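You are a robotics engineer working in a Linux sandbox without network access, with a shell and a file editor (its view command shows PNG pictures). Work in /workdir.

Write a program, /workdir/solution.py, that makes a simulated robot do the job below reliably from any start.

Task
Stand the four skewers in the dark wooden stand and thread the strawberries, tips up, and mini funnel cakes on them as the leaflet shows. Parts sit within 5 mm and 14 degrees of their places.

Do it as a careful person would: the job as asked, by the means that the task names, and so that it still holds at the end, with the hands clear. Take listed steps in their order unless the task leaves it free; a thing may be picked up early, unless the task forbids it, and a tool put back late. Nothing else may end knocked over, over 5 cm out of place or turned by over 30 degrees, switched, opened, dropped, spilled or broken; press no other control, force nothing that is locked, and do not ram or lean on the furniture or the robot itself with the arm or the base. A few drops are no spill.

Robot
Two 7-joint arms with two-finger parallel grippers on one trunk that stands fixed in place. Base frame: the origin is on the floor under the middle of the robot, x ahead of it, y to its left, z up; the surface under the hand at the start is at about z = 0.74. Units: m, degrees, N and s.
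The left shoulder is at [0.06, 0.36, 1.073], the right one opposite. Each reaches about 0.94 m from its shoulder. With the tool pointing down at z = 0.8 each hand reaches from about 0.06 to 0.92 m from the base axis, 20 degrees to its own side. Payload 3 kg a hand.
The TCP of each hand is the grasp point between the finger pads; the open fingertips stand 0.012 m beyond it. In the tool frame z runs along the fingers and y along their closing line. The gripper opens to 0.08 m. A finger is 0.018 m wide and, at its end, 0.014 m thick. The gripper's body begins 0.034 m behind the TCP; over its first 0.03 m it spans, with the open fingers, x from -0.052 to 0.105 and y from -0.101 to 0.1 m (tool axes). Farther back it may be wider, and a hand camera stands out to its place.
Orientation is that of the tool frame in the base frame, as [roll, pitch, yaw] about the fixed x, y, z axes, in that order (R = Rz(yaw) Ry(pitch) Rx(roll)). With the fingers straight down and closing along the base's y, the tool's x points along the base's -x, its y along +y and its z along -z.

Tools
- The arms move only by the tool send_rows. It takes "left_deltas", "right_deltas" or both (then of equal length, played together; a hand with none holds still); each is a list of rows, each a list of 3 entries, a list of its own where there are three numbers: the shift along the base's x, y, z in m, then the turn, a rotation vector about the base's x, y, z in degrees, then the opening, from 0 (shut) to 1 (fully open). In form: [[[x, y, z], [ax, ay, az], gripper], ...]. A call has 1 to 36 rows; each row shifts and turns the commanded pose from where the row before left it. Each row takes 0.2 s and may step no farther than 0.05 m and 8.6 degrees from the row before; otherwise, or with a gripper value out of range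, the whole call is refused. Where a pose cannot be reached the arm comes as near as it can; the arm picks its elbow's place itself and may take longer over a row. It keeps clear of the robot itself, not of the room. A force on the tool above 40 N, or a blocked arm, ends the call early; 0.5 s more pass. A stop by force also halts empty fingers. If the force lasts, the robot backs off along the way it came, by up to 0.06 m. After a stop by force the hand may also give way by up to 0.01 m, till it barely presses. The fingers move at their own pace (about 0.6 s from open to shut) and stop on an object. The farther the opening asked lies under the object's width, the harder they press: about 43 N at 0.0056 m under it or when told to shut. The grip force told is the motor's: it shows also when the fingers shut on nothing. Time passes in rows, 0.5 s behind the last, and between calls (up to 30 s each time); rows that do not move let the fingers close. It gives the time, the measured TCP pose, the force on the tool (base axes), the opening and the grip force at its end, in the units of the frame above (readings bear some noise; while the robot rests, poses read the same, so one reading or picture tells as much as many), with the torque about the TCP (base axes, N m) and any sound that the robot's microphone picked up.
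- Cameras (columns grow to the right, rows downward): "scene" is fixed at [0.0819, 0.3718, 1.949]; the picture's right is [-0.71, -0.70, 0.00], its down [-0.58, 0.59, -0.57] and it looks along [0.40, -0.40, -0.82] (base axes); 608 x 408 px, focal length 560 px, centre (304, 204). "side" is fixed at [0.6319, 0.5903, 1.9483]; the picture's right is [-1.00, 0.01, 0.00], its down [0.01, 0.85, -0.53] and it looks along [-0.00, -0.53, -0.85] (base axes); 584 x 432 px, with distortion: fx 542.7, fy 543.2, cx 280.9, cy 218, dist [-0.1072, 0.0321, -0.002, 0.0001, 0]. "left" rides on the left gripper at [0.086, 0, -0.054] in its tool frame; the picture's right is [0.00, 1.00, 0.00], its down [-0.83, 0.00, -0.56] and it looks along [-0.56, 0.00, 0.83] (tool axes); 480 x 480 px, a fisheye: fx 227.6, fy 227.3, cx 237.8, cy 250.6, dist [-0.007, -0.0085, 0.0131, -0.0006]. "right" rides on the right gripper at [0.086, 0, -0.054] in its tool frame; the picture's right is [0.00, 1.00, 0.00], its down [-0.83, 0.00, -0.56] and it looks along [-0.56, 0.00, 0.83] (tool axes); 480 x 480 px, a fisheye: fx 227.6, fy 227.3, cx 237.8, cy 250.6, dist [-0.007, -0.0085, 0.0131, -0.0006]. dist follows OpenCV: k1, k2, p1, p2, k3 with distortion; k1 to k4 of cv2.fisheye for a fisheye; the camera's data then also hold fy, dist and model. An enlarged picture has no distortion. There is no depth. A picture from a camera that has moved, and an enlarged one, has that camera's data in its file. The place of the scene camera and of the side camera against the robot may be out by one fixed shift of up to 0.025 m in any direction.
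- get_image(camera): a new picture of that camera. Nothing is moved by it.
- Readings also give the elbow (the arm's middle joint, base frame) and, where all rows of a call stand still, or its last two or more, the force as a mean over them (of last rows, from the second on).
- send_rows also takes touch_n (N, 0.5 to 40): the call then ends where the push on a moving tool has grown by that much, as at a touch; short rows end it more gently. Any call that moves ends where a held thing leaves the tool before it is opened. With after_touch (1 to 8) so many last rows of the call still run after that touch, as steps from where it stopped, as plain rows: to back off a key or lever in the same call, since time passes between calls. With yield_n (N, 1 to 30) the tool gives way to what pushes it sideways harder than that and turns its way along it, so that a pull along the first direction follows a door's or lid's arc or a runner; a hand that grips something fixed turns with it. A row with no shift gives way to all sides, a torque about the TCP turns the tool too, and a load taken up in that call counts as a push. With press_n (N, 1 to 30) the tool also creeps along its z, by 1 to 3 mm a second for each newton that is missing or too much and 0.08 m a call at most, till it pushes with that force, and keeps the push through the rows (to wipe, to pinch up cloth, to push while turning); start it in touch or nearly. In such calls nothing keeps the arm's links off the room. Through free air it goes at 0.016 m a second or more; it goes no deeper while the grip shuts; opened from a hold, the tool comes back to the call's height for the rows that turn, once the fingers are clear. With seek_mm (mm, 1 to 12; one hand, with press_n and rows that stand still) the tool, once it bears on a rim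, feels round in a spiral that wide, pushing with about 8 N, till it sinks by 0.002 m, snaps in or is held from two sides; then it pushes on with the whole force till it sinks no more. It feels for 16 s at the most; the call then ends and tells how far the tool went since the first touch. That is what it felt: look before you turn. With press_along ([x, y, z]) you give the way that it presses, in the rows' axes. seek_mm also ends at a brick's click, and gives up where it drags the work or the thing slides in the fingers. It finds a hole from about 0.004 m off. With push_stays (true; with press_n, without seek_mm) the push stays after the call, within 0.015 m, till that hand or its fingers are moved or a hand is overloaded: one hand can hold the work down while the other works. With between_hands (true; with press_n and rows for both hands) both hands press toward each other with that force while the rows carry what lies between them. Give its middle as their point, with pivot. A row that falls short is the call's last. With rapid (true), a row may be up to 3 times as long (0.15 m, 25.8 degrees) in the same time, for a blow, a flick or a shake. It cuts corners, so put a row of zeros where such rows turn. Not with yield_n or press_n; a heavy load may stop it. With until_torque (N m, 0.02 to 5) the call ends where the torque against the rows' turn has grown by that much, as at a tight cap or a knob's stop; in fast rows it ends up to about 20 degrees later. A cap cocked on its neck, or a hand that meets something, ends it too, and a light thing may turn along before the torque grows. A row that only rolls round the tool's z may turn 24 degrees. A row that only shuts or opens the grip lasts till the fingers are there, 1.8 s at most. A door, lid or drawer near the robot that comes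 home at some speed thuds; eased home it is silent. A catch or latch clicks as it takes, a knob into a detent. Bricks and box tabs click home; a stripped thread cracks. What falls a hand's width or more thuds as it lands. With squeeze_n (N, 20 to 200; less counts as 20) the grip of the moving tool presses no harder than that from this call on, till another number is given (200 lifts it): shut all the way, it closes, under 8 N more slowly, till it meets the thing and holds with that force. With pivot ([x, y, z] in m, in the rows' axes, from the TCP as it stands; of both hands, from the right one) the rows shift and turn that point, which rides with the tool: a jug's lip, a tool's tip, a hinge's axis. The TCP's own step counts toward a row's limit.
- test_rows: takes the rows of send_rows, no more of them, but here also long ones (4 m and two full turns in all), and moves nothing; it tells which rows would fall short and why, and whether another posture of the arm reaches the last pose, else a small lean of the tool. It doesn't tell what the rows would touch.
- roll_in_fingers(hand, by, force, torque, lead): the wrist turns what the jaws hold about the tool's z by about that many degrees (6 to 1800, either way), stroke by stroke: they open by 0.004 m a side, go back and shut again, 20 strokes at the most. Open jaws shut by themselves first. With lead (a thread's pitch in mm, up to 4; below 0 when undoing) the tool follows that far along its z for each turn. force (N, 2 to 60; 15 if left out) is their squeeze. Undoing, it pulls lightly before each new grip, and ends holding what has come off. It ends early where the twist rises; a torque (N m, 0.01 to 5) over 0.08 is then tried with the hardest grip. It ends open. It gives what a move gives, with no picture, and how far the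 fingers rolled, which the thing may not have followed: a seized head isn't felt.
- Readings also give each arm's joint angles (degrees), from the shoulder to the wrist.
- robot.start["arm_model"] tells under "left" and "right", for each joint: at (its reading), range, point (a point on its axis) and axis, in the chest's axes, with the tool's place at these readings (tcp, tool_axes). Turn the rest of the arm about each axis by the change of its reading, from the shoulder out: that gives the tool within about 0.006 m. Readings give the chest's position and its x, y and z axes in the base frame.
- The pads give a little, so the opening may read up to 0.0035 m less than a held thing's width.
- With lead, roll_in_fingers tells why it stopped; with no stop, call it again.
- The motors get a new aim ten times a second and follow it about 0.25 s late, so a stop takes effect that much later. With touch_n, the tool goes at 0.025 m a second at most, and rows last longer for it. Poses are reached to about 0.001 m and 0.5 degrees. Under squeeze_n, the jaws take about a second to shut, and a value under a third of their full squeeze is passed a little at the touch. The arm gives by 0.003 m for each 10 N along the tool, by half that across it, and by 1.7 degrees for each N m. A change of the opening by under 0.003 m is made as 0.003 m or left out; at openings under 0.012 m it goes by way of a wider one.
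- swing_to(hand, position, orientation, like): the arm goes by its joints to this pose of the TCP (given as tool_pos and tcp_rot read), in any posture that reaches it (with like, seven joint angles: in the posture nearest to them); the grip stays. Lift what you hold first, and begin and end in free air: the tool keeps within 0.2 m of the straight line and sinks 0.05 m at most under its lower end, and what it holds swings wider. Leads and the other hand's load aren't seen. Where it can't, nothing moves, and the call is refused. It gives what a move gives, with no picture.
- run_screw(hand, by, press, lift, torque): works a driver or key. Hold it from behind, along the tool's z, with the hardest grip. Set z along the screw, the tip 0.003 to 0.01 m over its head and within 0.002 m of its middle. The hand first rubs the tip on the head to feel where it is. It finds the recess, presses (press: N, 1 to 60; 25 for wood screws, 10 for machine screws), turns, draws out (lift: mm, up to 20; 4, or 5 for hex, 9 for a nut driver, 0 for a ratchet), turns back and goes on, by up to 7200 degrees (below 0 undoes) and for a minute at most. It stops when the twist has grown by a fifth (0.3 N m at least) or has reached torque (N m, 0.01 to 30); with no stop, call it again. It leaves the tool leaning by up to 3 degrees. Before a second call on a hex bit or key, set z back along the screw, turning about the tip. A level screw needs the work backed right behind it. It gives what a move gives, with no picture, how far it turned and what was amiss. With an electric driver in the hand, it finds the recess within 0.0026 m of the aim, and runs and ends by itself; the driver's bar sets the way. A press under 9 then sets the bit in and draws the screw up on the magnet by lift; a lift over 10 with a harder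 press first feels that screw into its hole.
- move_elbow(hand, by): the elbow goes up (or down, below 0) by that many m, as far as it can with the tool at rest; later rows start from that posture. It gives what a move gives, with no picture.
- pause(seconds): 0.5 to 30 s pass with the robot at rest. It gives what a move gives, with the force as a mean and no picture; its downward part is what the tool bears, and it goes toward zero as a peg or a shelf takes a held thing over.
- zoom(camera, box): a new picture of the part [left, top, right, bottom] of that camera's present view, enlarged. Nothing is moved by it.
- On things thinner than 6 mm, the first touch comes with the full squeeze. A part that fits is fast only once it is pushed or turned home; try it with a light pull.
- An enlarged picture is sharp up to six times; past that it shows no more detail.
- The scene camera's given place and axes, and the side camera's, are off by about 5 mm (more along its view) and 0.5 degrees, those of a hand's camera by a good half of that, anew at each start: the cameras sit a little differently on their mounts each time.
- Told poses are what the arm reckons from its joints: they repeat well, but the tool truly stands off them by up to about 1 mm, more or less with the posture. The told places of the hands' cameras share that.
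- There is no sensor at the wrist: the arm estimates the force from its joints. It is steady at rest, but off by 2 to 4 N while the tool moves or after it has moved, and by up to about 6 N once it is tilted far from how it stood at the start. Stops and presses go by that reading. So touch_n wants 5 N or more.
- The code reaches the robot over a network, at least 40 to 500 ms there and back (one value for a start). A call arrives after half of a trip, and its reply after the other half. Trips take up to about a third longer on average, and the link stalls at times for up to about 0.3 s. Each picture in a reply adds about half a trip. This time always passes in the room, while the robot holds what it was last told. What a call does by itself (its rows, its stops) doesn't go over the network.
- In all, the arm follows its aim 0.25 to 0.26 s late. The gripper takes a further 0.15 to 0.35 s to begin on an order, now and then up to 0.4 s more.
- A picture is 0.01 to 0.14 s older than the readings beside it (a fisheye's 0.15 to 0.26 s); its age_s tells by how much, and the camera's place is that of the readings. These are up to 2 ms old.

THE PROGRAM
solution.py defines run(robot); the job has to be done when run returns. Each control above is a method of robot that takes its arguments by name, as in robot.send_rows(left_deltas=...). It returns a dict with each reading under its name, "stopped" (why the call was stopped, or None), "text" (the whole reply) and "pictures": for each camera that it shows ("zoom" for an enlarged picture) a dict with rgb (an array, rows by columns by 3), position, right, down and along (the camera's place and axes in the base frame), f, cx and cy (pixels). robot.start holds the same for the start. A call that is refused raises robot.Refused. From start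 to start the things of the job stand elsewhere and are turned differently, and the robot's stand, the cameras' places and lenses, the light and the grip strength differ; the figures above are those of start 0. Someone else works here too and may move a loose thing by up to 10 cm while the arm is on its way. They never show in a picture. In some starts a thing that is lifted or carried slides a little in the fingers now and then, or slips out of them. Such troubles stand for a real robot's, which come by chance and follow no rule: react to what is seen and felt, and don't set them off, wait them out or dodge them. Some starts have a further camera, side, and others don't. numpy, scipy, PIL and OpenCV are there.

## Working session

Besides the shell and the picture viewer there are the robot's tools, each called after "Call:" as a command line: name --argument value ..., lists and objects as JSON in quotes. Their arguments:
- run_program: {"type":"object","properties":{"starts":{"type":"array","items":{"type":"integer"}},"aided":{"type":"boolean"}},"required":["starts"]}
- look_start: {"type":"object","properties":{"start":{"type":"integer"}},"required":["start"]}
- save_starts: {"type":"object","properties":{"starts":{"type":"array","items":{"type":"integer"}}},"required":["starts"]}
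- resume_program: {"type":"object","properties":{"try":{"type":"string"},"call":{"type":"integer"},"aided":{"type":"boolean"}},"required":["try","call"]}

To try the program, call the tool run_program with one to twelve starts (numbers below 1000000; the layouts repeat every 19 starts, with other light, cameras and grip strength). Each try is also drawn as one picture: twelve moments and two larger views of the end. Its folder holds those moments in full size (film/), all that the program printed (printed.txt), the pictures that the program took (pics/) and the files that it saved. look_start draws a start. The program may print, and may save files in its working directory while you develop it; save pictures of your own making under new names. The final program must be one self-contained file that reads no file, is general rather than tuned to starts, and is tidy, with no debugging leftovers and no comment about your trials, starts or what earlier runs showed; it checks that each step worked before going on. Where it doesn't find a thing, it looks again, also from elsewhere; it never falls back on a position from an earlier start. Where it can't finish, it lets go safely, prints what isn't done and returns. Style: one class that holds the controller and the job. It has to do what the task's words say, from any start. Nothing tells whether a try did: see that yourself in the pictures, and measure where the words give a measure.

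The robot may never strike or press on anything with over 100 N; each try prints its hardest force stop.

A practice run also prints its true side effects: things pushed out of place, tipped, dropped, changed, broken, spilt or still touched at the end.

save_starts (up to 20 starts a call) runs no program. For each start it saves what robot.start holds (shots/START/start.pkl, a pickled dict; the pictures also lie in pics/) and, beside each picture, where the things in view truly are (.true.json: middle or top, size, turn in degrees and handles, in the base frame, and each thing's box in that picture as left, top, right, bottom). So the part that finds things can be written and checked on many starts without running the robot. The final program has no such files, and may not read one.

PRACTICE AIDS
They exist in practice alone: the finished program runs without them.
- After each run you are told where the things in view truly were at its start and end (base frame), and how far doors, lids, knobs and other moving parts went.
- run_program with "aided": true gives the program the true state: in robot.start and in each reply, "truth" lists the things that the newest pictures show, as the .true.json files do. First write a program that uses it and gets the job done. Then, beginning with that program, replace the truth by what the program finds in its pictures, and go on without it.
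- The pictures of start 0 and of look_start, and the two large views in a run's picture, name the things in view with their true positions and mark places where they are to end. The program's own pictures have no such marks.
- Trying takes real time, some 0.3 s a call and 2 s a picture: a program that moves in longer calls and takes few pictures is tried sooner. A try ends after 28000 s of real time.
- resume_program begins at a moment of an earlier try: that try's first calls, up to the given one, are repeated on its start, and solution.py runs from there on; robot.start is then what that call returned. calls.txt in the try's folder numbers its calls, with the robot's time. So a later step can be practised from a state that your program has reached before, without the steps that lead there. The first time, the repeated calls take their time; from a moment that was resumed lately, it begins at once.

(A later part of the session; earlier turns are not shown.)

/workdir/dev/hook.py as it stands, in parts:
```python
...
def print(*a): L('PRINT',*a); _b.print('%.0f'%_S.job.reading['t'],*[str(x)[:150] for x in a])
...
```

```bash
cd /workdir && grep -n "plan\|PRINT\|bring\|measure\|set_down" runs/015_start46/log.txt | sed 's/  */ /g' | cut -c1-220 | tail -50
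```

```text
4: 28.6 measure skewer[ 548. -124. 752.] ax[ 0. 0. 57.3] g1.000 m0.55
6: 39.5 plan right (0, 0.108) [ 550.4 -124.5 859.5] yaw 65 lean [ 0.4 -0.2] c0.0 -> stand [ 688. -117.5 870. ] yaw 70 lean [0. 0.] c0.0
20: 84.7 bring ========== ('skewer', 1) real 79
21: 84.7 measure skewer[ 548. -194. 752.] ax[ 0. 0. 57.3] g1.000 m0.81
23: 93.4 plan right (0, 0.108) [ 549.4 -195.2 859.1] yaw 93 lean [0.4 0.1] c0.0 -> stand [ 688. -192.5 870. ] yaw 60 lean [0. 0.] c0.0
37: 132.4 bring ========== ('skewer', 2) real 132
38: 132.4 measure skewer[ 548. -264. 752.] ax[ 0. 0. 57.3] g1.000 m0.94
40: 141.0 PRINT skewer for place 3: the skewer's outline is not clear
48: 173.1 bring ========== ('skewer', 2) real 166
49: 173.1 measure skewer[ 548. -334. 752.] ax[ 0. 0. 57.3] g1.000 m0.67
51: 187.4 plan right (0, 0.108) [ 549.1 -335.3 859.6] yaw 80 lean [0.4 0.1] c0.0 -> stand [ 688. -267.5 870. ] yaw 50 lean [-0. 0.] c0.0
66: 225.6 bring ========== ('skewer', 3) real 225
67: 225.6 measure skewer[ 548. -264. 752.] ax[ 0. 0. 57.3] g1.000 m0.88
69: 234.6 plan right (0, 0.108) [ 549.2 -265.3 858.8] yaw 80 lean [ 0.9 -0.2] c0.0 -> stand [ 688. -342.5 870. ] yaw 50 lean [0. 0.] c0.0
86: 299.8 bring ========== ('berry', 0) real 301
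87: 299.8 measure berry[628. 26. 752.] ax[ 0. 0. 57.3] g1.000 m0.85
90: 310.1 plan right (0, 0.0138) [629.8 24.8 765.8] yaw 90 lean [-0. 0.] c0.0 -> stand [ 689. -116.3 866. ] yaw 70 lean [-0. 0.] c0.0
99: 347.5 PRINT berry for place 1: the berry has slid in the fingers
102: 347.5 set_down 
110: 395.3 bring ========== ('berry', 0) real 404
111: 395.3 measure berry[690. 88. 752.] ax[ 0. 0. 57.3] g1.000 m0.82
114: 405.3 plan right (0, 0.0138) [690.6 87.7 765.8] yaw 67 lean [-0. -0.] c0.5 -> stand [ 689. -116.3 866. ] yaw 70 lean [-0. 0.] c0.0
123: 443.7 PRINT berry for place 1: the berry has slid in the fingers
126: 443.7 set_down 
134: 490.7 bring ========== ('berry', 0) real 527
135: 490.7 measure berry[666. 18. 752.] ax[ 0. 0. 57.3] g1.000 m0.81
138: 500.8 plan right (0, 0.0138) [666.5 17.5 765.8] yaw 80 lean [-0. 0.] c0.0 -> stand [ 689. -116.3 866. ] yaw 70 lean [-0. 0.] c0.0
153: 568.0 bring ========== ('cake', 1) real 638
154: 568.0 measure cake[ 506. -440. 752.] ax[ 0. 0. 57.3] g1.000 m0.76
157: 576.9 plan right (0, 0.0138) [ 505.6 -440.7 765.8] yaw 79 lean [0. 0.] c0.0 -> stand [ 688.9 -192.4 866. ] yaw 60 lean [ 0. -0.] c0.0
172: 645.6 bring ========== ('cake', 2) real 726
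173: 645.6 measure cake[ 684. -512. 752.] ax[ 0. 0. 57.3] g1.000 m0.69
176: 654.0 plan right (0, 0.0138) [ 683.6 -511.7 765.8] yaw 27 lean [0. 0.] c0.0 -> stand [ 688.8 -268.2 866. ] yaw 50 lean [-0. 0.] c0.0
191: 728.7 bring ========== ('berry', 3) real 856
192: 728.7 measure berry[458. -8. 740.] ax[ 0. 0. 57.3] g1.000 m0.39
194: 738.1 plan left (110, 0.0138) [459.3 -11.6 756.6] yaw -9 lean [0.3 2. ] c3.4 -> lying [678.6 24.5 770.6] yaw -30 lean [1. 1.7] c0.1
201: 778.2 set_down 
203: 789.6 measure berry[688. 18.4 775.3] ax[-47.2 27.1 -17.9] g0.994 m0.00
205: 798.4 plan left (95, 0.0138) [676.9 26.1 768.8] yaw -29 lean [-4.1 -7.2] c3.0 -> lying [678.7 24.4 771. ] yaw -30 lean [-4.1 -7.2] c0.2
212: 831.3 set_down 
214: 841.0 measure berry[688.3 18. 774.7] ax[-48.4 27.7 -13.2] g1.022 m0.00
216: 849.9 plan left (100, 0.0138) [677.4 25.5 769. ] yaw -30 lean [-1.8 -3.1] c3.1 -> lying [678.7 24.4 770.9] yaw -30 lean [-1.8 -3.1] c0.1
223: 880.1 set_down 
225: 889.6 measure berry[689.1 17.9 773.7] ax[-48.2 27.7 -13.9] g1.020 m0.00
227: 898.1 plan left (100, 0.0138) [682.4 23.6 768.1] yaw -28 lean [-1.8 -3.3] c3.1 -> lying [678.7 24.4 771. ] yaw -30 lean [-1.9 -3.2] c0.1
234: 935.1 set_down 
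236: 944.7 measure berry[690.5 18.1 773.7] ax[-48.2 27.6 -14.1] g1.021 m0.00
238: 953.6 plan left (100, 0.0138) [679.3 25.7 768.6] yaw -30 lean [-2.2 -3.9] c3.1 -> lying [678.7 24.5 771.1] yaw -30 lean [-2.2 -3.9] c0.1
245: 984.3 set_down 
247: 994.1 PRINT berry for place 4: the berry could not be made ready
```

```bash
cd /workdir && python3 - <<'E'
import re,glob,numpy as np
for f in sorted(glob.glob('runs/015*/log.txt')):
    prev=None
    for l in open(f):
        m=re.search(r'held (\d+) (\w+)\[(.*?)\] ax\[(.*?)\] g([\d.]+) m([\d.]+) first ([\d.]+) d \[(.*?)\] gf ([\d.]+).*?(?:err\[(.*?)\] tilt (\d+))?$',l)
        if not m: continue
        if abs(float(m[6])-float(m[7]))>0.005: print(f[-10:-8],m[1],m[2],'prev',prev,'first',m[7],'best',m[6],'ax',m[4].split(),'d',' '.join(m[8].split()),'gf',m[9],'err',' '.join((m[10] or '').split()),'tilt',m[11])
        prev=m[6]
E
grep -n "180" runs/015_start{41,52}/log.txt | grep tilt | head -3 | cut -c1-200
```

```text
38 86 berry prev 0.91 first 0.26 best 0.29 ax ['19.2', '-0.', '-54.'] d 0.9 0. 3.8 gf 0.2 err 27.2 -75.8 181.3 tilt 0
38 87 berry prev 0.29 first 0.24 best 0.28 ax ['19.2', '0.', '-54.'] d 1. 0. 3.8 gf 0.2 err 27.1 -75.8 181.3 tilt 0
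38 162 cake prev 0.55 first 0.16 best 0.26 ax ['20.4', '-0.1', '-53.5'] d -2.7 -0. -4.9 gf 0.1 err 1.2 1.6 34.5 tilt 0
38 163 cake prev 0.26 first 0.16 best 0.27 ax ['0.3', '-0.', '-57.3'] d -0. -0. -3.9 gf 0.1 err -0.8 0.1 33.5 tilt 0
40 114 cake prev 0.47 first 0.16 best 0.23 ax ['0.9', '0.1', '-57.3'] d 0. 0. 3.9 gf 0.1 err 1.1 -74.6 135.3 tilt 0
40 115 cake prev 0.23 first 0.15 best 0.24 ax ['0.7', '0.1', '-57.3'] d 0. 0. 4. gf 0.1 err 1. -74.8 134.9 tilt 0
40 168 cake prev 0.71 first 0.05 best 0.32 ax ['-18.7', '-0.2', '-54.2'] d 1. -0. 6.8 gf 0.1 err -0.9 77.9 131.9 tilt 0
40 169 cake prev 0.32 first 0.05 best 0.32 ax ['-18.9', '-0.2', '-54.1'] d 1.1 -0. 7. gf 0.1 err -1. 77.7 131.8 tilt 0
40 264 cake prev 0.76 first 0.24 best 0.76 ax ['8.1', '0.2', '-56.7'] d 0.2 -0. 4.8 gf 0.4 err 1.1 0.5 -0.2 tilt 0
41 131 cake prev 0.42 first 0.44 best 0.51 ax ['-18.5', '-0.', '-54.2'] d 2. -0. -4.4 gf 1.0 err 0.6 0. 4.7 tilt 1
41 150 cake prev 0.61 first 0.52 best 0.59 ax ['-19.4', '0.1', '-53.9'] d 2.9 -0. -4.3 gf 1.3 err -0.3 -1.1 4.3 tilt 0
41 151 cake prev 0.59 first 0.51 best 0.61 ax ['-0.', '0.', '-57.3'] d -2.2 0. 3.6 gf 1.3 err 0.7 0.9 0.6 tilt 0
45 86 berry prev 0.93 first 0.29 best 0.42 ax ['0.1', '0.', '-57.3'] d -0.2 0. 8.2 gf 0.1 err 1.9 1.7 130.5 tilt 0
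45 87 berry prev 0.42 first 0.30 best 0.39 ax ['-0.', '0.', '-57.3'] d -0.5 0. -4.7 gf 0.1 err 2.1 1.5 143. tilt 0
45 175 berry prev 0.94 first 0.44 best 0.56 ax ['-36.7', '0.', '-44.'] d -2.3 0. -3.8 gf 0.1 err 1.1 -0.9 34.2 tilt 0
46 101 berry prev 0.84 first 0.73 best 0.86 ax ['19.8', '0.', '-53.8'] d 2.8 0. -2.5 gf 0.6 err -1.8 -2.6 2.4 tilt 0
46 102 berry prev 0.86 first 0.69 best 0.79 ax ['0.3', '0.1', '-57.3'] d -1.2 0. 0.8 gf 0.6 err -1.4 -1.5 1.6 tilt 0
46 121 berry prev 0.91 first 0.64 best 0.86 ax ['19.7', '0.1', '-53.8'] d 3.1 0.1 -2.2 gf 1.2 err -1.1 -2.8 1.7 tilt 0
46 122 berry prev 0.86 first 0.76 best 0.84 ax ['0.2', '0.1', '-57.3'] d -1.9 -0. 1. gf 1.2 err -0.5 -1. 1.7 tilt 0
52 209 berry prev 0.74 first 0.37 best 0.64 ax ['57.1', '-0.', '4.6'] d -2. 0.1 10.8 gf 0.7 err 0.1 5.4 11.7 tilt 172
52 244 berry prev 0.95 first 0.25 best 0.42 ax ['0.1', '0.1', '-57.3'] d 0.5 -0. -3.7 gf 0.0 err -2.6 4.2 141.6 tilt 0
52 245 berry prev 0.42 first 0.23 best 0.38 ax ['-19.4', '0.1', '-53.9'] d -0.8 0. -3.9 gf 0.0 err -2.2 3. 141.8 tilt 0
runs/015_start52/log.txt:206: 619.0     fit [178, 179, 180] berry[688.7 -68.2 812.8] ax[ 0.3 -0.2 57.3] g1.019 m0.62 moved [-1.5  0.2 -1.2]  err[-1.2 -1.2 -1.2] tilt 0
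runs/015_start52/log.txt:252: 772.9     fit [220, 222, 224] berry[571.2 367.2 784.7] ax[  8.4   2.3 -56.6] g1.035 m0.78 moved [ 0.1 -0.2 -0.3]  err[ 1.7 -0.1 -1.1] tilt 180
```

```bash
cd /workdir && python3 dev/rv.py W330 N4 015_start46 99-102 015_start52 206-209 015_start41 130-131 149-150; sed -n 228,252p runs/015_start52/log.txt | sed 's/  */ /g' | cut -c1-260
```

```text
 700.6 survey b568,192:0.70 b590,440:0.53 c784,-442:0.69 c606,-450:0.68 holes [689.9 -30.7 786. ] [array([ 1. , -0.2, 3. ]), array([ 3.4, 2.4, -5.2])]
 700.6 bring ========== ('berry', 0) real 920
 700.6 measure berry[590. 440. 740.] ax[ 0. 0. 57.3] g1.000 m0.53
 708.1 fit [201, 203, 205] berry[595.7 425.8 758.7] ax[ -4.2 54.9 -15.8] g0.987 m0.71 moved [0. 0. 0.1] err[ 0.5 -0.9 -2. ] tilt 105
 708.1 plan left (115, 0.0138) [594.7 439. 754.9] yaw -86 lean [9. 0.7] c3.9 -> lying [567.1 368. 770.5] yaw -0 lean [0. 9.] c0.2
 708.1 pick 
 714.2 fit [207] berry[595.4 424.4 758.7] ax[ -4.2 54.9 -15.8] g0.988 m0.56 moved [-0.3 -1.4 0. ] err[ 0.2 -2.3 -2. ] tilt 105
 718.2 grip (array([595.5, 438.5, 754.9]), [-1.2, 1.0, 1.1])
 723.5 grip 5 42.5/42.0:0.0 38.0/38.0:0.1 0.3 0.9 0.9
 723.5 held 208 berry[-13. 0. -5.8] ax[52. -0. 24.] g0.988 m0.74 first 0.74 d [ 0.2 0. -0. ] gf 0.9 w 0.038 err[-0.1 -3.3 -1.5] tilt 105
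 725.2 held 209 berry[-16.5 0.1 10.8] ax[57.1 -0. 4.6] g0.988 m0.64 first 0.37 d [-2. 0.1 10.8] gf 0.7 w 0.038 err[ 0.1 5.4 11.7] tilt 172
 725.2 PRINT berry for place 1: the berry has slid in the fingers
 725.2 empty 
 725.2 empty 
 725.2 held 210 berry[-16.8 0.2 10.9] ax[57.1 -0.1 4.4] g0.988 m0.64 first 0.64 d [-0.2 0.1 0.1] gf 0.7 w 0.038 err[ 0.1 5.1 11.7] tilt 172
 725.2 set_down 
 731.6 let_go 
 735.4 confirm 
 742.5 fit [211, 212, 213] berry[689.1 85.1 847.2] ax[-0.2 -0.1 57.3] g1.000 m0.10 moved [-0.8 0.6 -0.8] err[-1. 2.1 49.2] tilt 0
 742.5 confirm False
 742.5 survey 
 765.7 survey b568,192:0.70 b578,366:0.51 c784,-444:0.69 c606,-450:0.68 holes [689.9 -30.7 786. ] [array([ 1. , -0.2, 3. ]), array([ 3.4, 2.4, -5.2])]
 765.7 bring ========== ('berry', 0) real 994
 765.7 measure berry[578. 366. 752.] ax[ 0. 0. 57.3] g1.000 m0.51
 772.9 fit [220, 222, 224] berry[571.2 367.2 784.7] ax[ 8.4 2.3 -56.6] g1.035 m0.78 moved [ 0.1 -0.2 -0.3] err[ 1.7 -0.1 -1.1] tilt 180
```

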